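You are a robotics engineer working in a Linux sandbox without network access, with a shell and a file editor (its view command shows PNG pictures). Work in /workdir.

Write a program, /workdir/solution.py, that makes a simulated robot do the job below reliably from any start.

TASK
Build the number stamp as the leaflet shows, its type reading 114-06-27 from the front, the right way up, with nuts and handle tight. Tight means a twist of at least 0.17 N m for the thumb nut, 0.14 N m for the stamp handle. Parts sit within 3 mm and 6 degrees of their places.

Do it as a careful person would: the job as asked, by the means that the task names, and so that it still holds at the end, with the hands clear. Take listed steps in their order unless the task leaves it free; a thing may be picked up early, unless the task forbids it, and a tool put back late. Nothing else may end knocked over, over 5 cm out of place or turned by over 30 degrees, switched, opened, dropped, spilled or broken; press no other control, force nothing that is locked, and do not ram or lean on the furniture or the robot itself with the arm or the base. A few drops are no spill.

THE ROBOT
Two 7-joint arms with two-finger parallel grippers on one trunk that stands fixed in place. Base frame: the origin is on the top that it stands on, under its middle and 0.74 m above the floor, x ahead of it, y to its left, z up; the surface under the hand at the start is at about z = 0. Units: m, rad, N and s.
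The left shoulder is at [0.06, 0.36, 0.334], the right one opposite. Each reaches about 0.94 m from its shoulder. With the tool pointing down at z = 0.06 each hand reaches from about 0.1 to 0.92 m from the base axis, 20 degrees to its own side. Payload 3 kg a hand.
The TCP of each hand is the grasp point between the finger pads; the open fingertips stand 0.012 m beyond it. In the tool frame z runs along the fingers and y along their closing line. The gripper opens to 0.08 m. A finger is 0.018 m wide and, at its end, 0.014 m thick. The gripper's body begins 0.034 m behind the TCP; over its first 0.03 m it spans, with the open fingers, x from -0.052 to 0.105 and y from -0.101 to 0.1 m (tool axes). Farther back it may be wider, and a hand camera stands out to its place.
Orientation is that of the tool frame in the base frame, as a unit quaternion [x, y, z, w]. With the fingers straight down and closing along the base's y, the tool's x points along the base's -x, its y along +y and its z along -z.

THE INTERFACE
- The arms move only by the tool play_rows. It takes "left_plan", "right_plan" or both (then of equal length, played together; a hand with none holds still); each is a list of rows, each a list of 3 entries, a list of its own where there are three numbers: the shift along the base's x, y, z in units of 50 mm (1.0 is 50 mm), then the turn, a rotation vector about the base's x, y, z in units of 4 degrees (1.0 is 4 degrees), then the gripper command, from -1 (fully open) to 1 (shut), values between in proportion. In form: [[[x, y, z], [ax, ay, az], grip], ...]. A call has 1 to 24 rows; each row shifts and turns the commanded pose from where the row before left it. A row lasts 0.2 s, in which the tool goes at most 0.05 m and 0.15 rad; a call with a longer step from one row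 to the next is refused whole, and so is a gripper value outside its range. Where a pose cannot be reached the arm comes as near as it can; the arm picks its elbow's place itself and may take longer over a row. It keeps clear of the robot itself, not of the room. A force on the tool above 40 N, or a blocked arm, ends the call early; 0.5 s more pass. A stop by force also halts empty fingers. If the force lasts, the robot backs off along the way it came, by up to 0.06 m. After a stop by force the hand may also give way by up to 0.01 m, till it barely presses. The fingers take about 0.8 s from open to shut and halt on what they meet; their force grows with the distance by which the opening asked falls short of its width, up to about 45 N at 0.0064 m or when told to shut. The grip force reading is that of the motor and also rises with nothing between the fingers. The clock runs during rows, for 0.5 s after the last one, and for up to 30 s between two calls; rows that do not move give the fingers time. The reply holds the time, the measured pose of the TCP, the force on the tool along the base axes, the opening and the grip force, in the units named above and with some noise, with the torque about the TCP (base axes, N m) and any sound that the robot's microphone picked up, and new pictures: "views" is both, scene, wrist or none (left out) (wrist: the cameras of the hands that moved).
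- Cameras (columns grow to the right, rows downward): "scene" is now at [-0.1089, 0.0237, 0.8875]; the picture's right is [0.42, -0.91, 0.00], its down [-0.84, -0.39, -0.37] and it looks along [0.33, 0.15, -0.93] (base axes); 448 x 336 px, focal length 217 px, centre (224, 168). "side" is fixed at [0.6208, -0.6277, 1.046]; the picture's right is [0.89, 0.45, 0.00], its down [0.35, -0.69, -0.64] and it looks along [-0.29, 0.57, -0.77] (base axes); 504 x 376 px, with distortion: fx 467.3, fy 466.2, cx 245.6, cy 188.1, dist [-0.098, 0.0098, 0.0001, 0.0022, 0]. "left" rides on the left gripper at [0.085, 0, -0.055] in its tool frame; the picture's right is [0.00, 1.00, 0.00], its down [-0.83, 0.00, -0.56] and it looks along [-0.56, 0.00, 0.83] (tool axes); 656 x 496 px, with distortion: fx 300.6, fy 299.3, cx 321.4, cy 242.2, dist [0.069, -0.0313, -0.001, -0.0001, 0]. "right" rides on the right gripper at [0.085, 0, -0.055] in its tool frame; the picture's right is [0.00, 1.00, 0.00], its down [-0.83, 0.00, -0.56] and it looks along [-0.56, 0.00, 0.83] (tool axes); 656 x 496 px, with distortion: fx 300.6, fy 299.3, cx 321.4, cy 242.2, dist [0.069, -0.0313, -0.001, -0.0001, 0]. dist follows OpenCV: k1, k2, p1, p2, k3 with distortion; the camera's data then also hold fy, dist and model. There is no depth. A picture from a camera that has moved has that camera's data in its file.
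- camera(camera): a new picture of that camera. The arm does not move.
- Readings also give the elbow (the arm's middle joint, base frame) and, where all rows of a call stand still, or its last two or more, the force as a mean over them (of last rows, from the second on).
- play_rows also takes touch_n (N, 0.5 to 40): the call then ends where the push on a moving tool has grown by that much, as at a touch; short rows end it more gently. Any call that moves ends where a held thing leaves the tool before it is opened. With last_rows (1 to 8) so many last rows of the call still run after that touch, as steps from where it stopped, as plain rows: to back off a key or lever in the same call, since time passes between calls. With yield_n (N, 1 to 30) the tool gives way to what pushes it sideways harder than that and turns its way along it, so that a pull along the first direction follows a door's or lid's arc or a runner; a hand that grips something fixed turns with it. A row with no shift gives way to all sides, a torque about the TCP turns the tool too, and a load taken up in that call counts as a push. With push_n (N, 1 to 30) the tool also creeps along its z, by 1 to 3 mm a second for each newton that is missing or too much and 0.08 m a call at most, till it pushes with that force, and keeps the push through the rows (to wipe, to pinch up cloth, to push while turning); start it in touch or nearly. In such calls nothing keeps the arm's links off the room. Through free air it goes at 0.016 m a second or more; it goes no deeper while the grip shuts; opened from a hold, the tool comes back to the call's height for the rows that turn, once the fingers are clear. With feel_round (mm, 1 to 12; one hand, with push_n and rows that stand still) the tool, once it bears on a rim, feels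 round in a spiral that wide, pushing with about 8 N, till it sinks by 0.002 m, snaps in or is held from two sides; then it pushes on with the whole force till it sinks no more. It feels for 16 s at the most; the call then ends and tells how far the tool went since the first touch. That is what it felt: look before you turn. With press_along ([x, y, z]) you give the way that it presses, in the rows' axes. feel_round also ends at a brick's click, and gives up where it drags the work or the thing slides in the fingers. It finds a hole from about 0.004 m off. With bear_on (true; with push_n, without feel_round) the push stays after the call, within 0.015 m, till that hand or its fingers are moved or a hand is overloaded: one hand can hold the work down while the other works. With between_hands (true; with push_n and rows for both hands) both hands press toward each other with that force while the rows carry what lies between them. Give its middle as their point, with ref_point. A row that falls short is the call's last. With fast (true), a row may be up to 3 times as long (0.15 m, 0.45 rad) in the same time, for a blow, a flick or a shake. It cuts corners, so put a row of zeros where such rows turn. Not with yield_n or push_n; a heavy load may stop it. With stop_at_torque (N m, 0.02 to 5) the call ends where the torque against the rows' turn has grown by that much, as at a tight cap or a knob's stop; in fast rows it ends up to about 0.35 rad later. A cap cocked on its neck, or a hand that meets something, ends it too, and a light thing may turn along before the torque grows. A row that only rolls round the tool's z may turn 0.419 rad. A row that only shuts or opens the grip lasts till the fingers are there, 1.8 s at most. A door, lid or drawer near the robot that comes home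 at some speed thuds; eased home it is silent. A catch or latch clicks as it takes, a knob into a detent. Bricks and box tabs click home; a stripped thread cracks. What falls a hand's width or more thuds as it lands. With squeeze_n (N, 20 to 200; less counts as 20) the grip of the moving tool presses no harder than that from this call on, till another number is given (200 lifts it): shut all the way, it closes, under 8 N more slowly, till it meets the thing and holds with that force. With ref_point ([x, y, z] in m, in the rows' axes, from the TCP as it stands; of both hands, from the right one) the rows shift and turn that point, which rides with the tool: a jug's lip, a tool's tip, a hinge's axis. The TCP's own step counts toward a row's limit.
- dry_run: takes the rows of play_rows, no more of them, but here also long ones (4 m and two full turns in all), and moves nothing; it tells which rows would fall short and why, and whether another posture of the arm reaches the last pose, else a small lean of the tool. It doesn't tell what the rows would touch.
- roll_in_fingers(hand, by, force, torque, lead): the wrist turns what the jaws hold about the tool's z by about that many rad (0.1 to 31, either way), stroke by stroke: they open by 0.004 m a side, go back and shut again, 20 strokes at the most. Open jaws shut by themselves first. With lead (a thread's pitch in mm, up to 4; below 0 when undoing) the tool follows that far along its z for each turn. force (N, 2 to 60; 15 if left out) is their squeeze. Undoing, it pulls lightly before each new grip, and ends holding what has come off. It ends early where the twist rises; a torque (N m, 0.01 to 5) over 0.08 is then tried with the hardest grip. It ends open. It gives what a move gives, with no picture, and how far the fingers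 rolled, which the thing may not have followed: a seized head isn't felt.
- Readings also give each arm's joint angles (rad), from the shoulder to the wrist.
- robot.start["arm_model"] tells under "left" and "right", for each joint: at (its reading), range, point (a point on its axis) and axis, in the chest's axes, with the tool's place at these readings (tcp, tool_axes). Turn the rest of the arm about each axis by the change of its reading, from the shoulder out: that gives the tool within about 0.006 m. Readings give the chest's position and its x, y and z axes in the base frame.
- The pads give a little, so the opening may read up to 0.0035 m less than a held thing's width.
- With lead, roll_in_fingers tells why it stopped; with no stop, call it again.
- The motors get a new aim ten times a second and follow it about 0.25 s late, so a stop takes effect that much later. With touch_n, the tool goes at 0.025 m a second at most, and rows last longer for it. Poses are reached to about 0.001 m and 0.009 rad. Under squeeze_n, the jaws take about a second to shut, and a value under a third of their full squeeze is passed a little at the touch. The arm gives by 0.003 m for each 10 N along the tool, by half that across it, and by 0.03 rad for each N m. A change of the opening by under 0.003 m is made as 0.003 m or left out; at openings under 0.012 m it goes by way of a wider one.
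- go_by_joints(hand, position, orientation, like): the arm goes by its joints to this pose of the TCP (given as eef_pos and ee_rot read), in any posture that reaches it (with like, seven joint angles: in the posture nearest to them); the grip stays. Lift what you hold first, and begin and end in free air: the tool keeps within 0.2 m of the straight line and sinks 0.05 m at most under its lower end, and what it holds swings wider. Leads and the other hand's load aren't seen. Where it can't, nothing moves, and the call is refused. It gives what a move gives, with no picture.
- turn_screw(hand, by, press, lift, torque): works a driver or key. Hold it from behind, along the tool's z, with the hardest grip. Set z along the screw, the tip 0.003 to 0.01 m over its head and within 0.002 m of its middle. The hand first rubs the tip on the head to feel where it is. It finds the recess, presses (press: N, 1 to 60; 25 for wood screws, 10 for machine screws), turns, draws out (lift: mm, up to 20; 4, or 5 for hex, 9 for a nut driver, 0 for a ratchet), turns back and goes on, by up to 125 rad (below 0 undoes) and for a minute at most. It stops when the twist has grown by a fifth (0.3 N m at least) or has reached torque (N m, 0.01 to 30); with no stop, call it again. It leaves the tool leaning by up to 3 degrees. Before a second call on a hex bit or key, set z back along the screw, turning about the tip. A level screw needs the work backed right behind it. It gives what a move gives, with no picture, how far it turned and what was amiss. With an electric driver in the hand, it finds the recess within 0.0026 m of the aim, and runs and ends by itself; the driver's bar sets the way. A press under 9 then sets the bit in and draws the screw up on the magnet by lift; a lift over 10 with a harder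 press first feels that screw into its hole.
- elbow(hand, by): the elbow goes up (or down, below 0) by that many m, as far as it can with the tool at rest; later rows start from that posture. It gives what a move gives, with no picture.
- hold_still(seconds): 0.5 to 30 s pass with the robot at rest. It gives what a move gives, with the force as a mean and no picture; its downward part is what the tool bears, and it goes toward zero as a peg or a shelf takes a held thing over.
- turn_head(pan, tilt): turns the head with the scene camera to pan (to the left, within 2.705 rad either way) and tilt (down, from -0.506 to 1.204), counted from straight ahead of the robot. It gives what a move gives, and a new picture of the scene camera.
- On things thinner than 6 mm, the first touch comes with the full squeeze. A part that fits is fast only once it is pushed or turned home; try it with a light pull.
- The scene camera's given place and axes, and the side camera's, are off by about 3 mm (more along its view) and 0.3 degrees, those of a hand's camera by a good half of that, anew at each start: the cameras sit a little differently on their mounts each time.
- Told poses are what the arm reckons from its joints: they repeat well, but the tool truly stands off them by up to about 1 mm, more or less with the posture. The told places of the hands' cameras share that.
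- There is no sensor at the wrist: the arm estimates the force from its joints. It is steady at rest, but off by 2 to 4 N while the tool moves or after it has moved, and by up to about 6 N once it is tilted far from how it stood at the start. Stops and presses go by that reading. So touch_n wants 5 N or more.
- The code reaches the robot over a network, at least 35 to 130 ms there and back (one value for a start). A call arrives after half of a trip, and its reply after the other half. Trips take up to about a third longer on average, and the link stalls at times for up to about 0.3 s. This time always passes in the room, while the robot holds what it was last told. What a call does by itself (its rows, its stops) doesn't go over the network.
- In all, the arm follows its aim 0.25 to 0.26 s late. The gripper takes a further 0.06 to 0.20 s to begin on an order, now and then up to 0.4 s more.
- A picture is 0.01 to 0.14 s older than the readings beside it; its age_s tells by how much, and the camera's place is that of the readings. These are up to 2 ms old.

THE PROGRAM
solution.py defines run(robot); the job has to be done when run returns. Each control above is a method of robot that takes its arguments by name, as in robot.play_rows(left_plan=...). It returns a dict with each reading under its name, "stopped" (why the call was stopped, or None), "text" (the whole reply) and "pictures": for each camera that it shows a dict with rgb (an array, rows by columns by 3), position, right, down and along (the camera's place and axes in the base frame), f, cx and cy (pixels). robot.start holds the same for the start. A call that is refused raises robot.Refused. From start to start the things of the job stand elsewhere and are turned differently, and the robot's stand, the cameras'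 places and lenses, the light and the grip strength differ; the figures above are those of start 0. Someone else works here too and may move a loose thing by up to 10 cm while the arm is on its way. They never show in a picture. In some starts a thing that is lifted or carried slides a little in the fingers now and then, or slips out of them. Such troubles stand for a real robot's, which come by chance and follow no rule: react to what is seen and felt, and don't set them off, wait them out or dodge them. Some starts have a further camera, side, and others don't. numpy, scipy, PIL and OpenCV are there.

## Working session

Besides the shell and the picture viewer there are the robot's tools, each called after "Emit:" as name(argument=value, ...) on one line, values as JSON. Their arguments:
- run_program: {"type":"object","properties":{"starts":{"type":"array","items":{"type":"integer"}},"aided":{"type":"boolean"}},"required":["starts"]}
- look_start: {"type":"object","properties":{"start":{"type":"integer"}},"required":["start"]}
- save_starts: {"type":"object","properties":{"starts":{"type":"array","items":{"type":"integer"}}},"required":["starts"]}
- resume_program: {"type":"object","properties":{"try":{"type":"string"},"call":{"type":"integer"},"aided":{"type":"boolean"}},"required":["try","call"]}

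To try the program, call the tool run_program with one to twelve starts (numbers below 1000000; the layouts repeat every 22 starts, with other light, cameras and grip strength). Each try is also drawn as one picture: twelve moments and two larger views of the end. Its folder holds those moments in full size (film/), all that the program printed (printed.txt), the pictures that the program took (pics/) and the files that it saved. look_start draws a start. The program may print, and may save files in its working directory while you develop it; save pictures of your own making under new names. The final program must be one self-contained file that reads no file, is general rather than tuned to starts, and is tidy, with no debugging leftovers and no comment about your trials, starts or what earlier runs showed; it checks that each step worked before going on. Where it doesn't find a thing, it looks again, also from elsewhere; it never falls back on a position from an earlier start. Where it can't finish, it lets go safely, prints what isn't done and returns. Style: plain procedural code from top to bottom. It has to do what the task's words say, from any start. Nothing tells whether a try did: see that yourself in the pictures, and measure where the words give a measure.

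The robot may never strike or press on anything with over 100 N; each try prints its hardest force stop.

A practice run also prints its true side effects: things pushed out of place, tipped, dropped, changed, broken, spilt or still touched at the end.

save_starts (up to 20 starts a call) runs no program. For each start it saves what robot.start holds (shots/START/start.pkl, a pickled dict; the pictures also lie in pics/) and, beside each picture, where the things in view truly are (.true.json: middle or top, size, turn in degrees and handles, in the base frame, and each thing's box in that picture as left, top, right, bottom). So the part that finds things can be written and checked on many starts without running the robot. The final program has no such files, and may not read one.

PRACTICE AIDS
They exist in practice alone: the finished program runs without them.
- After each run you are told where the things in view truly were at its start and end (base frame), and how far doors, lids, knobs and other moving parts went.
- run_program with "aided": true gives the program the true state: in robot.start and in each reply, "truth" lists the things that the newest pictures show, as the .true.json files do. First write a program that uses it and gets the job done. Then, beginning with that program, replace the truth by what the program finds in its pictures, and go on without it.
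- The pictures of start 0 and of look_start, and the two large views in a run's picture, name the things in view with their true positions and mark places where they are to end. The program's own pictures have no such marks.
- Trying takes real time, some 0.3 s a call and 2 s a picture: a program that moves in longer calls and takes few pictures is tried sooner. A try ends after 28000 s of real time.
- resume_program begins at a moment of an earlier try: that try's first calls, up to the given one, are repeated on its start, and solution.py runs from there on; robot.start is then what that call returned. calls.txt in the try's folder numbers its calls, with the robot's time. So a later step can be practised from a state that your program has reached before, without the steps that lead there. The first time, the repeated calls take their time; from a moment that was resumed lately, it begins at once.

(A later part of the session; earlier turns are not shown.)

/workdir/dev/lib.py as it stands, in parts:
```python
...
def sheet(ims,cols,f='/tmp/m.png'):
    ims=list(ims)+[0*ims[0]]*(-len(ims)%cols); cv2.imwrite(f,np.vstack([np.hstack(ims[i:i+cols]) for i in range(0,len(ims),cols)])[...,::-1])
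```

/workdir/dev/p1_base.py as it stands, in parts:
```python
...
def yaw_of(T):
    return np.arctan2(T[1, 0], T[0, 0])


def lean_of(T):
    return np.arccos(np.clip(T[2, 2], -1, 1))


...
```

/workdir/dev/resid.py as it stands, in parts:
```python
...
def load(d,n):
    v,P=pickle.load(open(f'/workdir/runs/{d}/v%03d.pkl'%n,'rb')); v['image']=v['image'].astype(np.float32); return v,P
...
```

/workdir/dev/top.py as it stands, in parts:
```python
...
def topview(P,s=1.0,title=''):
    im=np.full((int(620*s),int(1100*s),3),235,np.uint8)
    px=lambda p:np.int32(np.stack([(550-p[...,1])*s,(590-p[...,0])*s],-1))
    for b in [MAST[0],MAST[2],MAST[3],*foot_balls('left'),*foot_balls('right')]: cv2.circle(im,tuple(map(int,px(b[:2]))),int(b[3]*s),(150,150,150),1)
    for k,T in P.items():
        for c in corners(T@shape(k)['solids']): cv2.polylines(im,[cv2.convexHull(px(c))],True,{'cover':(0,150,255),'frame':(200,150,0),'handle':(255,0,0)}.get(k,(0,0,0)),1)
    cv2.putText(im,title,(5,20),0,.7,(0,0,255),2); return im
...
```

```bash
cd /workdir/dev; cat p5_find.py p6_plan.py
```

```text
# ---------------------------------------------------------------- finding things

BENCH = (-110.0, 720.0, -820.0, 820.0)
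LOOKS = {  # height of the face that shows; its colour and spread; its patch; the plain patch round it; the play
    "leaflet": (8, (0.45, 0.25, 0.14), (0.3, 0.08, 0.08), (-205, 205, -94, -70), (-225, 225, -120, -70), (12, 12, 0, 0, 0, 0.05)),
    "jig": (14, (-0.4, 0.25, 0.26), (0.4, 0.1, 0.1), (-128, 128, -33, 33), (-140, 140, -45, 45), (7, 7, 0, 0, 0, 0.05)),
    "rack": (16, (0.0, 0.48, -0.07), (0.5, 0.13, 0.15), (-88, 88, -78, 78), (-102, 102, -92, 92), (8, 8, 0, 0, 0, 0.07)),
    "frame": (12, (0.05, 0.44, -0.6), (0.9, 0.25, 0.3), (-113, 113, -15, 15), (-124, 124, -26, 26), (8, 7, 0, 0, 0, 0.05)),
    "rest": (8, (0.2, 0.4, -0.03), (0.4, 0.13, 0.13), (-66, 66, -23, 23), (-78, 78, -33, 33), (8, 6, 0, 0, 0, 0.07)),
    "handle": (30, (-0.2, 1.05, 0.16), (0.7, 0.35, 0.2), (-10, 10, -10, 10), (-22, 22, -22, 22), (8, 8, 0, 0, 0, 0)),
    "cover": (8, (0.14, 0.07, 0.14), (0.25, 0.07, 0.05), (-112, 112, -13, 13), (-124, 124, -27, 27), (12, 7, 0, 0, 0, 0.06)),
    "nut": (15, (0.4, 0.24, 0.2), (0.45, 0.08, 0.08), (-9, 9, -9, 9), (-17, 17, -17, 17), (5, 5, 0, 0, 0, 0)),
    "type": (41, (0.55, 0.28, 0.14), (0.35, 0.1, 0.09), (-5, 5, -8, 8), (-11, 11, -14, 14), (3, 3, 0, 0, 0, 0.2)),
}
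LIES_ON = {"cover": ("jig", "rest", "nut", "frame", "rack"), "rest": ("cover",), "jig": ("frame", "cover"), "frame": ("jig",),
           "type": ("jig", "frame", "rack")}
POCKETS = [place(x, y, 5) for y in (-56, 0, 56) for x in (-69, -23, 23, 69)]
STROKES = {  # the middle lines of the signs on the labels
    "-": [(-3.2, 0), (3.2, 0)],
    "0": [(0, 6.7), (2.3, 5.5), (3, 1.4), (2.3, -2.7), (0, -3.8), (-2.3, -2.7), (-3, 1.4), (-2.3, 5.5), (0, 6.7)],
    "1": [(-3, 4.5), (0.3, 6.7), (0.3, -3.7), (-3.2, -3.7), (3.4, -3.7)],
    "2": [(-3, 4.5), (-1.6, 6.4), (1.2, 6.5), (2.9, 4.8), (2.4, 2.5), (-2.2, -1.7), (-3.2, -3.7), (3.3, -3.7)],
    "3": [(-3, 4.8), (-1.5, 6.5), (1.3, 6.5), (2.8, 4.8), (2, 2.5), (-0.5, 1.6), (2.4, 0.6), (3.1, -1.7), (1.5, -3.7),
          (-1.5, -3.7), (-3.2, -1.9)],
    "4": [(2, -3.9), (2, 6.6), (1.2, 6.6), (-3.7, -1.3), (3.8, -1.3)],
    "5": [(2.8, 6.5), (-2.4, 6.5), (-2.7, 1.9), (0.5, 2.7), (2.8, 1.3), (3.1, -1.4), (1.3, -3.7), (-1.5, -3.7), (-3.1, -2.2)],
    "6": [(2.8, 5.2), (1, 6.7), (-1.6, 6), (-3, 2.5), (-2.7, -2), (0, -3.8), (2.6, -2.6), (3, 0.3), (1, 2.5), (-2.8, 1)],
    "7": [(-3.3, 6.5), (3.2, 6.5), (0.3, 1.5), (-1, -3.8)],
    "8": [(0, 1.7), (2.3, 2.8), (2.7, 5.2), (0, 6.8), (-2.7, 5.2), (-2.3, 2.8), (2.6, 0.4), (3, -2.2), (0, -3.9), (-3, -2.2),
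          (-2.6, 0.4), (0, 1.7)],
    "9": [(-2.8, -2.4), (-1, -3.9), (1.6, -3.2), (3, 0.3), (2.7, 4.8), (0, 6.6), (-2.6, 5.4), (-3, 2.5), (-1, 0.3), (2.8, 1.8)],
}


def tints(view):
    """Each pixel's brightness, redness and blueness, counted from the green of the bench."""
    if "tints" not in view:
        image = view["image"]
        red, green, blue = np.moveaxis(image, 2, 0)
        bench = image[(green > 1.12 * red) & (green > 1.1 * blue) & (view["free"] > 0)]
        bench = np.median(bench, axis=0) if len(bench) > 2000 else np.array([92, 120, 94])
        red, green, blue = np.moveaxis(np.log((image + 8) / (bench + 8)), 2, 0)
        view["tints"] = np.stack([(red + green + blue) / 3, red - green, blue - green], 2).astype(np.float32)
    return view["tints"]


def likeness(views, points, name):
    """How much each point has a part's colour, as a mean over the views that see it."""
    colour, spread = LOOKS[kind(name)][1:3]
    total, count = np.zeros(points.shape[:-1]), np.zeros(points.shape[:-1])
    for view in views:
        pixels = project(view, points)
        seen = is_free(view, pixels)
        total += seen * np.exp(-0.5 * (((sample(tints(view), pixels) - colour) / spread) ** 2).sum(-1))
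        count += seen
    return total / np.maximum(count, 1)


def open_ground(name, corner, cell, size):
    """A map of the cells that belong neither to the robot nor to a thing that the part can't lie on."""
    ground = np.ones(size, np.uint8)
    for ball in [MAST[0], *foot_balls("left"), *foot_balls("right")]:
        cv2.circle(ground, np.int32((ball[:2] - corner)[::-1] / cell), int((ball[3] + 10) / cell), 0, -1)
    for other, P in state["places"].items():
        if other != name and kind(other) not in LIES_ON.get(kind(name), ()):
            solids = boxes((-230, 230, -96, 300, 0, 1)) if other == "leaflet" else shape(other)["solids"]
            for outline_points in corners(P @ solids):
                cv2.fillConvexPoly(ground, cv2.convexHull(np.int32(np.rint((outline_points[:, 1::-1] - corner[::-1]) / cell))), 0)
    return cv2.erode(ground, np.ones((3, 3), np.uint8))


def patches(name, views, region, count, height=None):
    """The level poses within a region at which a part's colour fills its outline best, with their scores."""
    z, _, _, inner, outer, _ = LOOKS[kind(name)]
    cell = 3.0 if inner[1] > 50 else 1.5
    x, y = np.meshgrid(np.arange(*region[:2], cell), np.arange(*region[2:], cell), indexing="ij")
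    alike = likeness(views, np.stack([x, y, 0 * x + (height or z)], 2), name).astype(np.float32)
    alike *= open_ground(name, np.array(region[::2]), cell, x.shape)
    half = int(np.hypot(outer[0], outer[2]) / cell) + 1
    u, v = np.mgrid[-half:half + 1, -half:half + 1] * cell
    yaws = {"nut": [0], "handle": [0], "type": np.radians(np.arange(-180, 0, 15))}.get(kind(name), np.radians(np.arange(-180, 0, 4)))
    scores = []
    for yaw in yaws:
        a, b = u * np.cos(yaw) + v * np.sin(yaw), v * np.cos(yaw) - u * np.sin(yaw)
        within, about = ((a >= x0) & (a <= x1) & (b >= y0) & (b <= y1) for x0, x1, y0, y1 in (inner, outer))
        if name == "rest":
            within &= (np.abs(a) > 54) | (np.abs(b) < 5)
        kernel = within / within.sum() - (about & ~within) / (about & ~within).sum()
        scores.append(cv2.filter2D(alike, -1, kernel, borderType=cv2.BORDER_CONSTANT))
    best, turn = np.max(scores, axis=0), np.argmax(scores, axis=0)
    found = []
    while len(found) < count and best.max() > 0.1:
        i = np.unravel_index(best.argmax(), best.shape)
        found.append((float(best[i]), place(x[i], y[i], 0, yaws[turn[i]])))
        best[np.hypot(x - x[i], y - y[i]) < max(15, inner[1] / 4)] = -1
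    return found


def bench_region(views):
    """The limits in x and y of the green top that the robot stands on."""
    xs, ys = np.arange(*BENCH[:2], 10), np.arange(*BENCH[2:], 10)
    x, y = np.meshgrid(xs, ys, indexing="ij")
    green = np.zeros(x.shape, bool)
    for view in views:
        pixels = project(view, np.stack([x, y, 0 * x], 2))
        green |= is_free(view, pixels) & (np.abs(sample(tints(view), pixels)[..., 1:]).max(2) < 0.1)
    rows, columns = xs[green.mean(1) > 0.2], ys[green.mean(0) > 0.3]
    return (rows[0], rows[-1], columns[0], columns[-1]) if len(rows) and len(columns) else BENCH


def region_about(T, reach):
    x0, x1, y0, y1 = state["bench"]
    return max(T[0, 3] - reach, x0), min(T[0, 3] + reach, x1), max(T[1, 3] - reach, y0), min(T[1, 3] + reach, y1)


def settle(name, views, T):
    """Fits a part from a rough level pose, trying the ways in which it may lie."""
    wide = np.array(LOOKS[kind(name)][5])
    if name == "cover":
        T, _ = fit(name, views, raised(T, 4), wide, (3, 3, 6, 0, 0.05, 0.02))
        tries = [(place(*T[:2, 3], z, yaw_of(T)) @ spin(0, roll)) for z, roll in
                 ((0, 0), (12, 0), (7, 0.3), (7, -0.3), (10, 0.6), (10, -0.6))]
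        fits = [fit(name, views, P, (6, 4, 0, 0, 0.06, 0.015), (3, 3, 3, 0.1, 0.03, 0.02)) for P in tries]
        T, met = max(fits, key=lambda found: found[1] - 0.08 * abs(found[0][2, 1]))
        level = place(*T[:2, 3], 12 * (T[2, 3] > 7), yaw_of(T))
        flat, flat_met = fit(name, views, level, (3, 2, 0, 0, 0, 0.01), (2, 2, 0, 0, 0, 0.01))
        return (flat, flat_met) if flat_met > met - 0.12 else (T, met)
    if name == "frame":
        tab = likeness(views, carry(T, [[(x, s * y, 5) for x in (-5, 0, 5) for y in (20, 23, 26)] for s in (1, -1)]), "handle")
        T = T @ spin(2, np.pi * (tab[0].sum() > tab[1].sum()))
    return fit(name, views, T, wide, wide / 2)


def find(name, views, region):
    """The best fitting pose of a part within a region, or None."""
    spots = patches(name, views, region, {"nut": 12, "handle": 4, "rest": 6}.get(kind(name), 3))
    fits = [(*settle(name, views, T), score) for score, T in spots]
    T, met, score = max(fits, key=lambda found: found[1] + found[2], default=(None, 0, 0))
    trace("find", name, [(f[0][:3, 3].round(), round(f[1], 2), round(f[2], 2)) for f in fits])
    return T if met > 0.45 else None


def sign_picture(sign, blur):
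    """How a sign shows on its label, at four pixels to the mm."""
    picture = np.ones((69, 45), np.float32)
    cv2.polylines(picture, [np.int32(np.rint(np.array(STROKES[sign]) * [4, -4] + [22, 34]))], False, 0.2, 8)
    if sign != "-":
        picture[58:65, 2:43] = 0.35
    return cv2.GaussianBlur(picture, (0, 0), blur)[2:-2, 2:-2]


def read_label(views, T):
    """The sign on the type at a pose, how well it matches, and the pose in which it stands the right way up."""
    x, y = np.meshgrid(np.arange(-6.25, 6.3, 0.25), np.arange(9.25, -9.3, -0.25))
    points = carry(T, np.stack([x, y, 0 * x + 36], 2))
    scores = {(sign, turn): [] for sign in STROKES for turn in (0, 2)}
    seen = [(cv2.contourArea(np.float32(pixels[[0, 0, -1, -1], [0, -1, -1, 0]])), view, pixels)
            for view in views for pixels in [project(view, points)] if is_free(view, pixels).all()]
    for area, view, pixels in sorted(seen, key=lambda sight: -sight[0])[:3]:
        label = sample(view["image"], pixels, cv2.INTER_CUBIC)[..., 1]
        for (sign, turn), matches in scores.items():
            picture = sign_picture(sign, 1 + 60 / np.sqrt(area + 20))
            matches.append(cv2.matchTemplate(np.rot90(label, turn).copy(), picture, cv2.TM_CCOEFF_NORMED).max())
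    sign, turn = max(scores, key=lambda key: sum(scores[key]))
    return sign, np.mean(scores[sign, turn] or [0]), T @ spin(2, (sign != "-") * turn * np.pi / 2)


# ---------------------------------------------------------------- choosing grasps

TILTS = np.radians([0, 10, -10, 20, -20, 30, -30, 40, -40, 50, 60])
TIPPING_TILTS = np.radians([62, 58, 54, 50, 66, -36, -40, -44])
ROUND = [(yaw, 0, 0) for yaw in range(0, 360, 20)]
ALONG = (0, 25, -25, 50, -50, 75, -75, 100, -100)
HOLDS = {  # turns of the jaws (degrees, width's change, cost); width; places along it; fingertip heights with their costs
    "frame": ([(0, 0, 0), (180, 0, 0)], 32, ALONG, ((2, 0), (7.5, 0.1))),
    "type": ([(0, 0, 0), (180, 0, 0), (90, -6, 1.5), (270, -6, 1.5)], 20, (0,), ((18, 0), (25, 0.8))),
    "cover": ([(0, 0, 0), (180, 0, 0)], 30, ALONG, ((-5, 0), (0.5, 0.2))),
    "nut": (ROUND, 23, (0,), ((2.5, 0),)),
    "handle": (ROUND, 30, (0,), ((16, 0),)),
}
TIPPING_HEIGHT = {"type": 33.5, "nut": 14.5, "handle": 29.0}


def is_fallen(name, T):
    return kind(name) in TIPPING_HEIGHT and lean_of(T) > 0.8


def grasps(name, T):
    """The ways to hold a part that has a pose, cheapest first: cost, the tool's pose in the part's axes, width."""
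    turns, width, places, floors = HOLDS[kind(name)]
    found = []
    if is_fallen(name, T):
        upward = np.arctan2(T[2, 1], T[2, 0])
        if kind(name) == "type":
            upward = np.round(upward / (np.pi / 2)) * np.pi / 2
            width -= 6 * abs(np.sin(upward))
        for (rank, tilt), shift in itertools.product(enumerate(TIPPING_TILTS), np.arange(0, 10, 1.5)):
            G = place(0, 0, TIPPING_HEIGHT[kind(name)], upward) @ place(shift, yaw=np.pi * (tilt < 0)) @ spin(1, tilt) @ DOWN
            found.append((0.1 * rank + 0.3 * shift, G, width))
    else:
        for (yaw, change, turn_cost), x, (floor, floor_cost), tilt in itertools.product(turns, places, floors, TILTS):
            z = floor + FINGERTIP * np.cos(tilt) + 9 * abs(np.sin(tilt))
            cost = turn_cost + floor_cost + (x / 55) ** 2 + 2 * abs(tilt) + 2 * tilt ** 2
            found.append((cost, place(x, 0, z, np.radians(yaw)) @ spin(1, tilt) @ DOWN, width + change))
    return sorted(found, key=lambda grasp: grasp[0])


def as_gripped(name, T):
    """The pose to which grasps refer: a cover that lies canted is taken with level jaws at its lower edge."""
    if name != "cover":
        return T
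    roll = np.arcsin(T[2, 1])
    return raised(T @ spin(0, -roll), -15 * abs(np.sin(roll)))


def hover_above(tool, carried, solids):
    """The pose straight above a tool pose at which the hand and what it carries are free to travel."""
    lifts = np.arange(30.0, 130, 10)
    moving = np.array([raised(tool, lift) for lift in lifts])[:, None] @ carried
    clear = (lowest(moving) >= LOOSE_TOP + 12) & (box_gap(moving, solids) >= 16)
    return raised(tool, lifts[clear.argmax()] if clear.any() else 70)


def access(name, hand, T, G, width, drops=(0,)):
    """How a hand can come down to hold a part at a pose: cost, posture above it, jaws' opening, drop."""
    solids = obstacles(name)
    near = solids[np.array([point_gap(T[:3, 3], [solid]) for solid in solids]) < 260]
    for drop, (spare, margin) in itertools.product(drops, ((16, 3), (10, 1.5), (6, 1))):
        tool = raised(T, drop) @ G
        path = np.array([raised(tool, lift) for lift in (0, 15, 30)])[:, None]
        fingers, body = path @ finger_boxes(width, spare, margin), path @ BODY
        if (box_gap(fingers, near).min() > 0.2 and lowest(tool @ finger_boxes(width, spare)) > 0.2 and lowest(body).min() > 3
                and box_gap(body, np.concatenate([near, raised(T, drop) @ shape(name)["solids"]])).min() > 3
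                and box_gap(G @ finger_boxes(width + spare), shape(name)["solids"]) > 0.2):
            carried = np.concatenate([BODY, finger_boxes(width + spare), inv(G) @ shape(name)["solids"]])
            cost, q = best_posture(hand, [hover_above(tool, carried, near), tool], solids)
            return {"cost": cost + (16 - spare) / 15 + drop / 10, "q": q, "jaws": width + spare, "drop": drop}
    return {"cost": np.inf}


def plan_move(name, T, goals, barred=(), limit=12.0, drops=(0,), plumb=False):
    """The cheapest way for one hand to take a part from a pose to one of the goals, or None."""
    best, known = None, {}
    for (cost, G, width), hand in itertools.product(grasps(name, T), OTHER):
        if cost + 0.6 > limit:
            break
        tool = as_gripped(name, T) @ G
        if plumb and G[2, 2] > -0.999 or any(h == hand and np.allclose(tool[:3, :3], R[:3, :3], atol=0.12) for h, R in barred):
            continue
        taking = access(name, hand, as_gripped(name, T), G, width)
        for goal in goals if cost + taking["cost"] + 0.3 < limit else []:
            key = hand, width, (np.round(goal @ G, 1) + 0).tobytes()
            if key not in known:
                known[key] = access(name, hand, goal, G, width, drops)
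            if cost + taking["cost"] + known[key]["cost"] < limit:
                best = {"hand": hand, "G": G, "width": width, "goal": goal, "take": taking, "put": known[key]}
                limit = cost + taking["cost"] + known[key]["cost"] - 0.1
                best["cost"] = limit
    return best


def free_spots(name):
    """Bare places on the bench where a part can be set down, the handiest first."""
    spots = [place(x, y, 0, -np.pi / 2) for x in range(200, 461, 20) for y in range(-400, 401, 20)]
    room = box_gap(np.array(spots)[:, None] @ shape(name)["solids"], obstacles(name), 60.0)
    handy = np.array([np.hypot(T[0, 3] - 370, T[1, 3] / 2) for T in spots]) - 5 * room
    found = []
    for k in np.argsort(handy):
        if room[k] > 22 and all(norm(spots[k][:2, 3] - T[:2, 3]) > 70 for T in found):
            found.append(spots[k])
    return found[:8]


def plan_relay(name, T, goals, barred, plumb):
    """A way to stand a part on the bench, at a place from which it can go on to one of the goals, or None."""
    for spot in free_spots(name):
        turned_spots = [spot @ spin(2, yaw) for yaw in np.radians(range(0, 360, 30 if kind(name) == "type" else 180))]
        if not is_fallen(name, T):
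            turned_spots = [P for P in turned_spots if not goals or plan_move(name, P, goals, limit=5, plumb=plumb)]
        elif kind(name) != "type":
            turned_spots = [spot @ spin(2, yaw) for yaw in np.radians(range(0, 360, 30))]
        plan = turned_spots and plan_move(name, T, turned_spots, barred, drops=(0, 8, 16) if kind(name) == "nut" else (0,))
        if plan:
            return plan
    return None
```

```bash
cd /workdir/dev; cat p7_do.py p8_hand.py dbg.py x6.py lib.py t30.py mk.sh tr.sh
```

```text
# ---------------------------------------------------------------- looking round

SURVEY = {"left": [(230, 480, 400), (380, 300, 430), (380, 60, 430), (200, 150, 400)],
          "right": [(230, -480, 400), (380, -300, 430), (200, -170, 400)]}
THINGS = ("leaflet", "jig", "rack", "frame", "rest", "cover", "handle", "nut 1", "nut 2")


def looking_down(x, y, z, yaw=0.0):
    """The tool's pose that puts its camera at a point, looking straight down."""
    return place(x, y, z, yaw) @ spin(1, 0.598) @ DOWN @ place(-85, 0, 55)


def clear_the_way():
    for hand in OTHER:
        T = tool_pose(hand)
        glide(hand, raised(T, max(0, 345 - T[2, 3])))
        glide(hand, place(min(0, 480 - T[0, 3])) @ tool_pose(hand))
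    for hand in sorted(OTHER, key=lambda h: tool_pose(h)[1, 3] * MIRROR[h]):
        park(hand)


def calibrate(hand):
    views = []
    for width in (16, 46, 80):
        set_jaws(hand, width)
        views.append(look(hand))
    state["mount"][hand], met = camera_mount(views)
    state["calibrated"].add(hand)
    trace("mount", hand, state["mount"][hand][:3, 3], met)


def view_from(hand, T):
    """A list with the view from a pose of the tool, empty if the hand can't get there."""
    if not go_to(hand, T):
        return []
    if hand not in state["calibrated"]:
        calibrate(hand)
    if opening(hand) < 75:
        set_jaws(hand, 80)
    return [look(hand)]


def wide_views():
    hands = sorted(SURVEY, key=lambda hand: bool(state["parked"][hand]))
    return [view for hand in hands for point in SURVEY[hand] for view in view_from(hand, looking_down(*point))]


def close_views(T, count=3):
    """Views down on a place from near by and from different sides, with whichever hand gets there."""
    x, y = np.clip(T[:2, 3], (170, -600), (470, 600))
    views = []
    for hand in sorted(OTHER, key=lambda h: y * MIRROR[h] + 150 * bool(state["parked"][h])):
        for yaw in (0, 1.2, -1.2, 0.6, -0.6, 1.8, -1.8):
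            if len(views) < count:
                views += view_from(hand, looking_down(x + 60 * np.cos(yaw), y + 60 * np.sin(yaw), 245, yaw))
    return views


def note(name, T):
    """Keeps a thing's pose; the fronts of the jig and the rack are the sides that face the robot."""
    state["places"][name] = T @ spin(2, np.pi * (name in ("jig", "rack") and T[1, 0] > 0))
    state["missing"].pop(name, None)


def lose(name):
    state["missing"][name] = state["places"].pop(name)


def read_rack(views):
    """Notes the type that stand in the rack's pockets, with their signs."""
    for k, pocket in enumerate(POCKETS):
        name = f"type {k}"
        if name not in state["out of rack"]:
            T, _ = fit(name, views, state["places"]["rack"] @ pocket, (3, 3, 0, 0, 0, 0), (2, 2, 0, 0, 0, 0.03))
            sign, match, T = read_label(views, T)
            trace("type", k, sign, round(match, 2))
            if match > 0.55:
                note(name, T)
                state["signs"][name] = sign
            elif name in state["places"]:
                lose(name)


def survey():
    """Finds the things on the bench. What doesn't show at first is looked for from elsewhere."""
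    views = wide_views()
    state["bench"] = bench_region(views)
    for name in THINGS:
        T = find(name, views, state["bench"])
        if T is not None:
            note(name, T)
    for name in ("jig", "rack", "frame", "cover", "handle", "nut 1", "nut 2"):
        if name not in state["places"] and not locate(name):
            return name
    read_rack(close_views(state["places"]["rack"], 2) or views)
    return None


def search_places(name):
    """Sets of views, each with the region that it covers: round where a part was last, then everywhere."""
    if name in state["missing"]:
        yield close_views(state["missing"][name]), region_about(state["missing"][name], 150)
    yield wide_views(), state["bench"]
    for x, y in itertools.product((400, 230), (0, 280, -280, 540, -540)):
        yield close_views(place(x, y), 2), region_about(place(x, y), 190)


def locate(name):
    """Looks for a thing till it is found. Tells whether it was."""
    for views, region in search_places(name):
        if kind(name) == "type" and name not in state["out of rack"]:
            rack = find("rack", views, region_about(state["places"]["rack"], 220))
            if rack is not None:
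                note("rack", rack)
                read_rack(views)
            if name in state["places"]:
                return True
        T = find(name, views, region) if views else None
        if T is not None:
            note(name, T)
            return True
    return False


# ---------------------------------------------------------------- handling parts

def shows(name, view, T, met):
    """Whether a view bears out that a part is at a fitted pose: by its edges, and by its label or colour."""
    if is_fallen(name, T) or name == "cover":
        return met > 0.45
    if kind(name) == "type":
        return met > 0.5 and read_label([view], T)[1] > 0.55
    z, _, _, (x0, x1, y0, y1) = LOOKS[kind(name)][:4]
    x, y = np.meshgrid(np.linspace(x0, x1, 12), np.linspace(y0, y1, 6))
    colour = likeness([view], carry(T, np.stack([x, y, 0 * x + z], 2)), name).mean()
    trace("colour", name, float(colour))
    return met > 0.45 and colour > 0.08


def sight(name, hand, reach):
    """Looks at a part that is thought to be within reach of its known place. Tells whether it is."""
    view, T = look(hand), state["places"][name]
    turn = 0 if kind(name) in ("nut", "handle") and not is_fallen(name, T) else 0.006 * reach
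    T, met = fit(name, [view], T, (reach, reach, 0, 0, 0, turn), (3, 3, 0, 0, 0, turn))
    if not shows(name, view, T, met):
        lose(name)
        return False
    if kind(name) == "type" and not is_fallen(name, T):
        state["signs"][name], _, T = read_label([view], T)
    note(name, T)
    return True


def refit_held(hand, view):
    """Corrects where the held part sits in the fingers, searching wider where it has slid."""
    name, in_hand = state["held"][hand]
    tool = view["tool"]
    T, met = fit(name, [view], tool @ in_hand, (0,) * 6, (1, 1, 0.7, 0.01, 0.015, 0.01), tool)
    if met < 0.85:
        slid, slid_met = fit(name, [view], tool @ in_hand, (6, 0, 6, 0, 0.2, 0), (2, 1, 2, 0.01, 0.05, 0.01), tool)
        if slid_met > met + 0.1:
            T = slid
    state["held"][hand], view["held"][name] = (name, inv(tool) @ T), T


def let_go(hand, jaws):
    name, in_hand = state["held"].pop(hand)
    note(name, tool_pose(hand) @ in_hand)
    set_jaws(hand, jaws)
    rise(hand)


def take(name, plan):
    """Picks a part up as planned. Tells whether it is in the hand, or None if it isn't as the plan assumed."""
    hand, G, planned, sign = plan["hand"], plan["G"], state["places"][name], state["signs"].get(name)
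    set_jaws(hand, plan["take"]["jaws"])
    if not travel(hand, plan["take"]["q"]):
        return False
    for reach, height in ((7, 18), (2, 3)):
        if not sight(name, hand, reach):
            return None
        T = state["places"][name]
        shift, turn = difference(planned, T)
        if norm(shift) > 8 or norm(turn) > 0.15 or state["signs"].get(name) != sign:
            return None
        T = as_gripped(name, T)
        glide(hand, raised(T @ G, height), 8, **({"touch_n": 8} if height < 10 else {}))
    glide(hand, T @ G, 2, touch_n=6)
    shift, turn = difference(T @ G, tool_pose(hand))
    trace("at grasp", shift, np.degrees(turn))
    if norm(shift) > 3.5 or norm(turn) > 0.06:
        return False
    set_jaws(hand, 0)
    stand(hand, 3)
    if abs(opening(hand) - plan["width"]) > 3.5:
        trace("bad grip", opening(hand))
        set_jaws(hand, plan["take"]["jaws"])
        lose(name)
        return False
    in_hand = inv(tool_pose(hand)) @ T
    in_hand[1, 3] = inv(G)[1, 3]
    state["held"][hand] = name, in_hand
    state["out of rack"].add(name)
    del state["places"][name]
    rise(hand)
    return hand in state["held"] or None


def refit_host(host, view):
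    T, met = fit(host, [view], state["places"][host], (3, 3, 0, 0, 0, 0.01), (2, 2, 0.3 * (host == "frame"), 0, 0, 0.01))
    if met > 0.4:
        state["places"][host] = T
    return met > 0.4


def line_up(hand, host, seat, height):
    """Looks at the held part and its host and moves it to a height over its seat. Gives the tool's pose at the seat."""
    view = look(hand)
    refit_held(hand, view)
    name, in_hand = state["held"][hand]
    if name != "frame":
        refit_host(host, view)
    aim = state["places"][host] @ seat @ inv(in_hand)
    glide(hand, raised(aim, height), 6)
    return aim


def insert(hand, host, seat, entry):
    """Lowers the held part onto a seat, given in its host's axes, which it enters from this height."""
    for attempt in range(4):
        for height in (entry + 7, entry + 2):
            if hand not in state["held"]:
                return False
            aim = line_up(hand, host, seat, height)
        glide(hand, raised(aim, -2.5), 2, touch_n=7)
        tell("down", hand); trace("err", difference(aim, tool_pose(hand))[0], np.degrees(difference(aim, tool_pose(hand))[1]))
        if attempt and hand in state["held"] and tool_pose(hand)[2, 3] > aim[2, 3] + 2.5:
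            stand(hand, 5, push_n=6, feel_round=3, press_along=[0, 0, -1])
            tell("felt", hand); trace("err", difference(aim, tool_pose(hand))[0])
        if tool_pose(hand)[2, 3] < aim[2, 3] + 2.5:
            return hand in state["held"]
        glide(hand, raised(aim, entry + 7), 4)
    return False


def set_down(hand, plan=None):
    """Stands the held part on the bench: as planned, else on any bare place that the hand can get to."""
    name, in_hand = state["held"][hand]
    yaw = yaw_of(tool_pose(hand) @ in_hand) + np.pi / 2
    goals = [spot @ spin(2, yaw + turn) for spot in free_spots(name) for turn in (0, 0.8, -0.8)]
    for goal in ([plan["goal"]] if plan else []) + goals:
        way = access(name, hand, goal, inv(in_hand), opening(hand), (0, 2, 6, 11, 16))
        if way["cost"] < np.inf and travel(hand, way["q"]):
            refit_held(hand, look(hand))
            aim = raised(goal, way["drop"]) @ inv(state["held"][hand][1])
            glide(hand, raised(aim, 14), 8)
            glide(hand, raised(aim, -2), 2, touch_n=6)
            if hand in state["held"]:
                let_go(hand, way["jaws"])
                note(name, place(*state["places"][name][:2, 3], 0, yaw_of(state["places"][name])))
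        if hand not in state["held"]:
            return


def is_seated(name, hand, goal):
    """Looks whether a part sits at its goal, and notes its pose."""
    view = look(hand)
    turn = 0 if kind(name) in ("nut", "handle") else 0.03
    T, met = fit(name, [view], goal, (2, 2, 0, 0, 0, 0), (2, 2, 2, 0.02, 0.02, turn))
    shift, turn = difference(goal, T)
    seated = shows(name, view, T, met) and norm(shift[:2]) < 2.5 and abs(shift[2]) < 2.2 and norm(turn) < 0.07
    trace("seated", name, seated, shift, np.degrees(turn), float(met))
    note(name, raised(T, -shift[2]))
    if not seated:
        lose(name)
    return seated


def deliver(name, host, seats, entry, finish, plumb=False):
    """Brings a part to one of its seats on a host, by way of the bench where need be, and finishes it there."""
    barred, sign = [], state["signs"].get(name)
    for _ in range(state.get('tries', 9)):
        if name not in state["places"] and not locate(name) or state["signs"].get(name) != sign:
            return False
        T, goals = state["places"][name], [state["places"][host] @ seat for seat in seats]
        awry = is_fallen(name, T) or name == "cover" and abs(T[2, 1]) > 0.05
        direct = None if awry else plan_move(name, T, goals, barred, plumb=plumb)
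        plan = direct or plan_relay(name, T, goals, barred, plumb)
        if plan is None:
            trace("no plan", name, T[:3].ravel())
            lose(name)
            barred.clear()
            continue
        hand, seat = plan["hand"], inv(state["places"][host]) @ plan["goal"]
        trace("=====", name, sign, "direct" if direct else "relay", hand, plan["cost"], plan["G"][:3].ravel(), plan["take"]["jaws"], plan["put"]["jaws"], T[:3, 3])
        if direct and name in ("frame", "cover") and travel(hand, plan["put"]["q"]):
            refit_host(host, look(hand))
        taken = take(name, plan)
        if taken and direct and travel(hand, plan["put"]["q"]) and insert(hand, host, seat, entry):
            if finish(name, plan, state["places"][host] @ seat):
                return True
        elif taken is False or direct and hand in state["held"]:
            barred.append((hand, as_gripped(name, T) @ plan["G"]))
        rise(hand)
        if hand in state["held"]:
            set_down(hand, None if direct else plan)
    return False


def leave(name, plan, goal):
    let_go(plan["hand"], plan["put"]["jaws"])
    return is_seated(name, plan["hand"], goal)


import pickle, time, os
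np.set_printoptions(precision=2, suppress=True, linewidth=250)
def trace(*a):
    open('trace.txt', 'a').write('[%d %.0f] ' % (state.get('calls', 0), state['reading']['clock']) + ' '.join(str(round(x, 2) if isinstance(x, float) else x) for x in a) + '\n')
class Counted:
    def __init__(s, r): s.r = r; s.Refused = r.Refused; s.start = r.start
    def __getattr__(s, n):
        def f(**k):
            out = getattr(s.r, n)(**k)
            state['calls'] = state.get('calls', 0) + 1
            if out.get('truth'): state['truth'] = out['truth']
            if out.get('stopped'): trace('STOP', n, out['stopped'])
            return out
        return f
_look = look
def look(hand):
    v = _look(hand); state['n'] = state.get('n', 0) + 1; v['n'] = state['n']
    pickle.dump(({**v, 'image': np.clip(v['image'] + .5, 0, 255).astype(np.uint8), 'truth': state.get('truth')}, dict(state['places'])), open('v%03d.pkl' % state['n'], 'wb'))
    return v
_fit = fit
def fit(name, views, T, *a, **k):
    U, met = _fit(name, views, T, *a, **k)
    if state.get('logfits'):
        d = difference(T, U); trace('  fit', name, [v.get('n') for v in views], 'at', U[:3, 3], 'moved', d[0], np.degrees(d[1]), 'met', float(met))
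        pickle.dump((name, [v.get('n') for v in views], U), open('fits.pkl', 'ab'))
    return U, met
def checkpoint(tag):
    trace('CHECKPOINT', tag); pickle.dump({k: v for k, v in state.items() if k not in ('robot', 'reading')}, open(f'state_{tag}.pkl', 'wb'))
def begin(robot, file=None):
    state.update(robot=Counted(robot), reading=robot.start, places={}, held={}, missing={}, signs={}, calibrated=set(), grip={h: -1.0 for h in OTHER}, parked={h: None for h in OTHER}, mount={h: np.eye(4) for h in OTHER})
    state['out of rack'] = set()
    if file: state.update(pickle.load(open(file, 'rb')))
def force(hand): return np.array(state['reading'][hand + '_contact_force'])
def tell(tag, hand):
    r = state['reading']; trace(tag, tool_pose(hand)[:3, 3], 'F', force(hand), 'M', r[hand + '_moment'], 'open', opening(hand), 'grip', r[hand + '_grasp_force'], '|', ' / '.join(l for l in r['text'].split('\n') if not l.startswith(('left_', 'right_', 'chest', 'head', 'clock', 'truth')))[:420])

def stop_here(name, plan, goal):
    state['plan'] = plan; state['goal'] = goal; checkpoint(kind(name)); return True
def run(robot):
    begin(robot); P = state['places']; state['tries'] = 2; clear_the_way(); trace('survey', survey(), ''.join(state['signs'].values())); checkpoint('survey'); state['logfits'] = 1
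    assert deliver('frame', 'jig', [place(z=17)], 7, leave); checkpoint('frame')
    trace(deliver('cover', 'frame', [place(z=33.3), place(z=33.3, yaw=np.pi)], 13, leave)); near_truth(P['frame'])
    checkpoint('cover')
    deliver('nut 1', 'frame', [place(100, 0, 44, yaw) for yaw in np.radians(range(0, 360, 20))], 3, stop_here, True)
    hand = state['plan']['hand']; state['held'].clear()
    for k in range(3):
        call('roll_in_fingers', hand=hand, by=31, force=15, torque=0.22, lead=1.0); tell('rolled', hand); trace(joints(hand)); near_truth(state['goal'])
        look(hand); near_truth(state['goal'])
def near_truth(T):
    trace('truth', [(t['name'], t['centre'], t['yaw'], t['foot_top_z']) for t in state['truth'] if norm(np.array(t['centre'][:2]) * 1000 - T[:2, 3]) < 9])
import glob, pickle, json, os, time, sys
for _f in ['p1_base','p2_motion','p3_vision','p4_parts','p5_find','p6_plan','p7_do','p8_hand']:
    if os.path.exists(f'/workdir/dev/{_f}.py'): exec(compile(open(f'/workdir/dev/{_f}.py').read(), _f, 'exec'))
np.set_printoptions(precision=2,suppress=True,linewidth=200)
def trace(*a): pass
def rundir(n): return sorted(glob.glob(f'/workdir/runs/008_start{n}')+glob.glob(f'/workdir/runs/009_start{n}')+glob.glob(f'/workdir/runs/010_start{n}'))[-1]
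def pics(n,kind=''): return [pickle.load(open(f,'rb')) for f in sorted(glob.glob(rundir(n)+f'/snap_*{kind}*.pkl'))]
def mk(p): return make_view(p['hand'],p,p['tool'],p['opening'],p['q'])
def truth(n):
    out={}
    ts=[t for p in pics(n) for t in p['truth'] or []]
    for f in glob.glob(f'/workdir/shots/{n}/pics/*.true.json'): ts+=json.load(open(f))['things']
    for t in ts:
        c=np.array(t['centre'])*1000
        if not any(norm(c-np.array(u['centre'])*1000)<5 for u in out.get(t['name'],[])): out.setdefault(t['name'],[]).append(t)
    return out
state.update(mount={h:np.eye(4) for h in OTHER},places={},held={},missing={},signs={})
def calib(n):
    f=f'/tmp/mount{n}.pkl'
    if not os.path.exists(f):
        P=pics(n)[:11]; pickle.dump({P[i]['hand']:camera_mount([mk(p) for p in P[i:i+3]])[0] for i in (0,6)},open(f,'wb'))
    state['mount']=pickle.load(open(f,'rb'))
def true_pose(t,kind_):
    c=np.array(t['centre'])*1000; T=place(c[0],c[1],t['foot_top_z'][0]*1000,np.radians(t['yaw']))
    return T@place(y=7) if kind_=='frame' else T
def overlay(v,items,scale=3):
    im=cv2.resize(np.clip(v['image'],0,255).astype(np.uint8),None,fx=scale,fy=scale,interpolation=cv2.INTER_CUBIC)
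    for name,T in items:
        for u in project(v,carry(T,edges_in_sight(name)(v,T)[:,:3])): cv2.circle(im,(int((u[0]+.5)*scale),int((u[1]+.5)*scale)),1,(0,255,255),-1)
    return im
def crop(v,items,half=60,scale=3,at=None):
    im=np.pad(overlay(v,items,scale),((900,900),(900,900),(0,0))); u=(np.clip(project(v,items[0][1][:3,3]+[0,0,12] if at is None else at),0,[655,495])*scale).astype(int)+900; h=int(half*scale)
    return im[u[1]-h:u[1]+h,u[0]-h:u[0]+h][::-1,::-1]
def sheet(ims,cols,f='/tmp/m.png'):
    ims=list(ims)+[0*ims[0]]*(-len(ims)%cols); cv2.imwrite(f,np.vstack([np.hstack(ims[i:i+cols]) for i in range(0,len(ims),cols)])[...,::-1])
from lib import *
def d(p): 
    if p is None: return 'NONE'
    G=p['G']; return '%s%.1f x%.0f t%.0f j%.0f/%.0f'%(p['hand'][0],p['cost'],G[0,3],np.degrees(np.arccos(-G[2,2].clip(-1,1))),p['take']['jaws']-p['width'],p['put']['jaws']-p['width'])
for n in map(int,sys.argv[1:]):
    t0=time.time(); calib(n); state['places']={}; V=[mk(p) for p in pics(n,'survey')]; state['bench']=bench_region(V); state['out of rack']=set(); state['signs']={}
    for name in THINGS:
        T=find(name,V,state['bench'])
        if T is not None: note(name,T)
        else: print(n,'missing',name)
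    read_rack(V); P=state['places']; pickle.dump((P,state['bench'],state['signs']),open(f'/tmp/places{n}.pkl','wb'))
    C=P['cover']; out=[f'{n} cz%.0f r%.0f p%.0f'%(C[2,3],np.degrees(np.arcsin(C[2,1])),np.degrees(np.arcsin(C[2,0])))]
    def go(name,goals,plumb=False,quiet=False):
        T=P[name]; awry=name=='cover' and abs(T[2,1])>0.05
        p=None if awry else plan_move(name,T,goals,plumb=plumb); s=d(p)
        if p is None: p=plan_relay(name,T,goals,(),plumb); s='RELAY '+d(p)
        if not quiet or 'RELAY' in s or p['cost']>3.2: out.append(name[:2]+name[5:]+' '+s)
        P[name]=goals[0]
    F=raised(P['jig'],17); go('frame',[F]); free=dict(state['signs'])
    for i,ch in enumerate('114-06-27'):
        name=[k for k,s in free.items() if s==ch][0]; del free[name]; go(name,[F@place(18*(i-4),0,-2)],quiet=True)
    go('cover',[F@place(z=34),F@place(z=34,yaw=np.pi)])
    for name,x,z in (('nut 1',-100,45),('nut 2',100,45),('handle',0,48)): go(name,[F@place(x,0,z,y) for y in np.radians(range(0,360,20))],True)
    print(' | '.join(out),'%.0fs'%(time.time()-t0),flush=True)
cd /workdir/dev; cat p1_base.py p2_motion.py p3_vision.py p4_parts.py p5_find.py p6_plan.py p7_do.py p8_hand.py "$@" > ../solution.py; python chk.py
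d=${1:-$(ls -dt /workdir/runs/* | head -1)}; case $d in /*) ;; *) d=/workdir/runs/$d;; esac; echo $d
grep -v -e 'STOP play_rows stopped in row.*changed by as much' -e 'travel True' -e '] find' -e '] type' $d/trace.txt | sed -e 's/left joints allow[^/]*//; s/right joints allow[^/]*//; s/the force on the tool changed by as much as was asked.*/TOUCH/; s/  */ /g; s/\[ /[/g; s/ \]/]/g'
```

View /workdir/start0/pics/000_side.png

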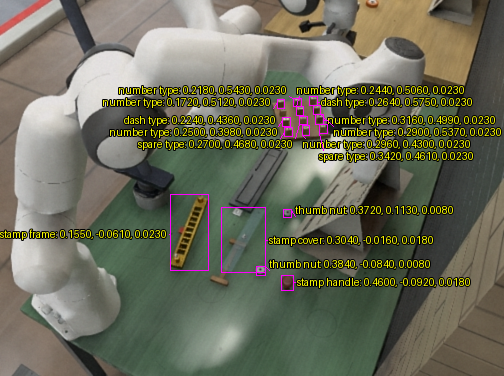

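```bash
cd /workdir; ls; ls runs | tail -40; ls shots | head -30; ls /tmp/places* /tmp/mount* | head -50; cat dev/top.py; ls shots/13/pics shots/15/pics; python - <<'E'
import json,glob
for n in (13,15):
    seen=set()
    for f in glob.glob(f'/workdir/shots/{n}/pics/*.true.json'):
        for t in json.load(open(f))['things']:
            k=(t['name'],tuple(t['centre']))
            if k not in seen and 'type' not in t['name']:
                seen.add(k); print(n,{a:b for a,b in t.items() if a not in('box',)})
E
```

```text
dev
pics
runs
shots
solution.py
start0
003_start3
004_start8
005_start3
006_start20
007_start10
008_start0
008_start3
009_start1
009_start10
009_start11
009_start2
009_start4
009_start5
009_start6
009_start7
009_start8
009_start9
010_start12
010_start13
010_start14
010_start15
010_start16
010_start17
010_start18
010_start19
010_start20
010_start21
011_start10
012_start10
013_start10
014_start10
015_start10
016_start10
017_start10
018_start2
019_start2
0
1
10
11
12
13
14
15
16
17
18
19
2
20
21
22
23
3
4
5
6
7
8
9
/tmp/mount0.pkl
/tmp/mount1.pkl
/tmp/mount10.pkl
/tmp/mount11.pkl
/tmp/mount12.pkl
/tmp/mount13.pkl
/tmp/mount14.pkl
/tmp/mount15.pkl
/tmp/mount16.pkl
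/tmp/mount17.pkl
/tmp/mount18.pkl
/tmp/mount19.pkl
/tmp/mount2.pkl
/tmp/mount20.pkl
/tmp/mount21.pkl
/tmp/mount3.pkl
/tmp/mount4.pkl
/tmp/mount5.pkl
/tmp/mount6.pkl
/tmp/mount7.pkl
/tmp/mount8.pkl
/tmp/mount9.pkl
/tmp/places0.pkl
/tmp/places1.pkl
/tmp/places10.pkl
/tmp/places11.pkl
/tmp/places12.pkl
/tmp/places13.pkl
/tmp/places14.pkl
/tmp/places15.pkl
/tmp/places16.pkl
/tmp/places17.pkl
/tmp/places18.pkl
/tmp/places19.pkl
/tmp/places2.pkl
/tmp/places20.pkl
/tmp/places21.pkl
/tmp/places3.pkl
/tmp/places4.pkl
/tmp/places5.pkl
/tmp/places6.pkl
/tmp/places7.pkl
/tmp/places8.pkl
/tmp/places9.pkl
from lib import *
def topview(P,s=1.0,title=''):
    im=np.full((int(620*s),int(1100*s),3),235,np.uint8)
    px=lambda p:np.int32(np.stack([(550-p[...,1])*s,(590-p[...,0])*s],-1))
    for b in [MAST[0],MAST[2],MAST[3],*foot_balls('left'),*foot_balls('right')]: cv2.circle(im,tuple(map(int,px(b[:2]))),int(b[3]*s),(150,150,150),1)
    for k,T in P.items():
        for c in corners(T@shape(k)['solids']): cv2.polylines(im,[cv2.convexHull(px(c))],True,{'cover':(0,150,255),'frame':(200,150,0),'handle':(255,0,0)}.get(k,(0,0,0)),1)
    cv2.putText(im,title,(5,20),0,.7,(0,0,255),2); return im
if __name__=='__main__':
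    sheet([topview(pickle.load(open(f'/tmp/places{n}.pkl','rb'))[0],.7,n) for n in sys.argv[1:]],2)
shots/13/pics:
000_left.json
000_left.png
000_left.true.json
000_right.json
000_right.png
000_right.true.json
000_scene.json
000_scene.png
000_scene.true.json
000_side.json
000_side.png
000_side.true.json

shots/15/pics:
000_left.json
000_left.png
000_left.true.json
000_right.json
000_right.png
000_right.true.json
000_scene.json
000_scene.png
000_scene.true.json
000_side.json
000_side.png
000_side.true.json
13 {'name': 'stamp frame', 'centre': [0.32, -0.519, 0.023], 'size': [0.228, 0.046, 0.046], 'yaw': -179.0, 'tilt': 0, 'foot_top_z': [0.0, 0.046]}
13 {'name': 'stamp cover', 'centre': [0.43, -0.313, 0.008], 'size': [0.228, 0.03, 0.015], 'yaw': -97.0, 'tilt': 0, 'foot_top_z': [0.0, 0.015]}
13 {'name': 'thumb nut', 'centre': [0.298, -0.251, 0.008], 'size': [0.023, 0.023, 0.015], 'yaw': 76.0, 'tilt': 0, 'foot_top_z': [0.0, 0.015]}
13 {'name': 'thumb nut', 'centre': [0.366, -0.272, 0.008], 'size': [0.023, 0.023, 0.015], 'yaw': -54.0, 'tilt': 0, 'foot_top_z': [0.0, 0.015]}
13 {'name': 'stamp handle', 'centre': [0.36, -0.394, 0.018], 'size': [0.03, 0.03, 0.036], 'yaw': -62.0, 'tilt': 0, 'foot_top_z': [0.0, 0.036]}
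15 {'name': 'stamp frame', 'centre': [0.485, -0.458, 0.023], 'size': [0.228, 0.046, 0.046], 'yaw': 70.0, 'tilt': 0, 'foot_top_z': [0.0, 0.046]}
15 {'name': 'stamp cover', 'centre': [0.226, -0.204, 0.012], 'size': [0.228, 0.03, 0.015], 'yaw': 177.0, 'tilt': 19, 'foot_top_z': [0.0, 0.024]}
15 {'name': 'thumb nut', 'centre': [0.442, -0.14, 0.008], 'size': [0.023, 0.023, 0.015], 'yaw': 116.0, 'tilt': 0, 'foot_top_z': [0.0, 0.015]}
15 {'name': 'thumb nut', 'centre': [0.359, -0.321, 0.008], 'size': [0.023, 0.023, 0.015], 'yaw': -99.0, 'tilt': 0, 'foot_top_z': [0.0, 0.015]}
15 {'name': 'stamp handle', 'centre': [0.343, -0.462, 0.018], 'size': [0.03, 0.03, 0.036], 'yaw': -154.0, 'tilt': 0, 'foot_top_z': [0.0, 0.036]}
15 {'name': 'stamp leaflet', 'centre': [0.591, 0.019, 0.133], 'size': [0.42, 0.193, 0.265], 'yaw': -88.0, 'tilt': 0, 'foot_top_z': [0.0, 0.265]}
```

```bash
cd /workdir/dev; python - <<'E'
from top import *
ims=[]
for n in (13,15,3,8):
    P=pickle.load(open(f'/tmp/places{n}.pkl','rb'))[0]
    ims.append(topview(P,1.3,str(n))[:,600:])
    print(n,{k:(T[:3,3].round(),round(np.degrees(yaw_of(T))),round(np.degrees(lean_of(T)))) for k,T in P.items() if 'type' not in k})
sheet(ims,2)
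E
```

```text
13 {'leaflet': (array([ 582., -206.,    0.]), -92, 0), 'jig': (array([ 245., -100.,    0.]), -90, 0), 'rack': (array([355.,  71.,   0.]), -71, 0), 'frame': (array([ 319., -525.,    0.]), -179, 0), 'rest': (array([ 289., -390.,    0.]), -90, 0), 'cover': (array([ 429., -313.,    0.]), -97, 0), 'handle': (array([ 360., -394.,    0.]), 0, 0), 'nut 1': (array([ 365., -272.,    0.]), 0, 0), 'nut 2': (array([ 298., -250.,    0.]), 0, 0)}
15 {'leaflet': (array([593.,  19.,   0.]), -88, 0), 'jig': (array([246., -50.,   0.]), -90, 0), 'rack': (array([347., 170.,   0.]), -107, 0), 'frame': (array([ 478., -456.,    0.]), 70, 0), 'rest': (array([ 290., -340.,    0.]), -90, 0), 'cover': (array([ 227., -201.,    4.]), -3, 18), 'handle': (array([ 343., -462.,    0.]), 0, 0), 'nut 1': (array([ 442., -140.,    0.]), 0, 0), 'nut 2': (array([ 359., -320.,    0.]), 0, 0)}
3 {'leaflet': (array([560., 111.,   0.]), -102, 0), 'jig': (array([244.,  -1.,   0.]), -90, 0), 'rack': (array([265., 270.,   0.]), -103, 0), 'frame': (array([  47., -234.,    0.]), -3, 0), 'rest': (array([ 239., -326.,    0.]), -82, 0), 'cover': (array([ 254., -263.,   12.]), -74, 25), 'handle': (array([ 354., -453.,    0.]), 0, 0), 'nut 1': (array([378., -69.,   0.]), 0, 0), 'nut 2': (array([ 490., -164.,    0.]), 0, 0)}
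8 {'leaflet': (array([563., -18.,   0.]), -97, 0), 'jig': (array([243.,  -0.,   0.]), -89, 0), 'rack': (array([331., 234.,   0.]), -99, 0), 'frame': (array([ 110., -243.,    0.]), 171, 0), 'rest': (array([ 285., -305.,    0.]), -88, 0), 'cover': (array([ 285., -305.,   12.]), -88, 0), 'handle': (array([ 352., -344.,    0.]), 0, 0), 'nut 1': (array([ 321., -135.,    0.]), 0, 0), 'nut 2': (array([ 401., -215.,    0.]), 0, 0)}
```

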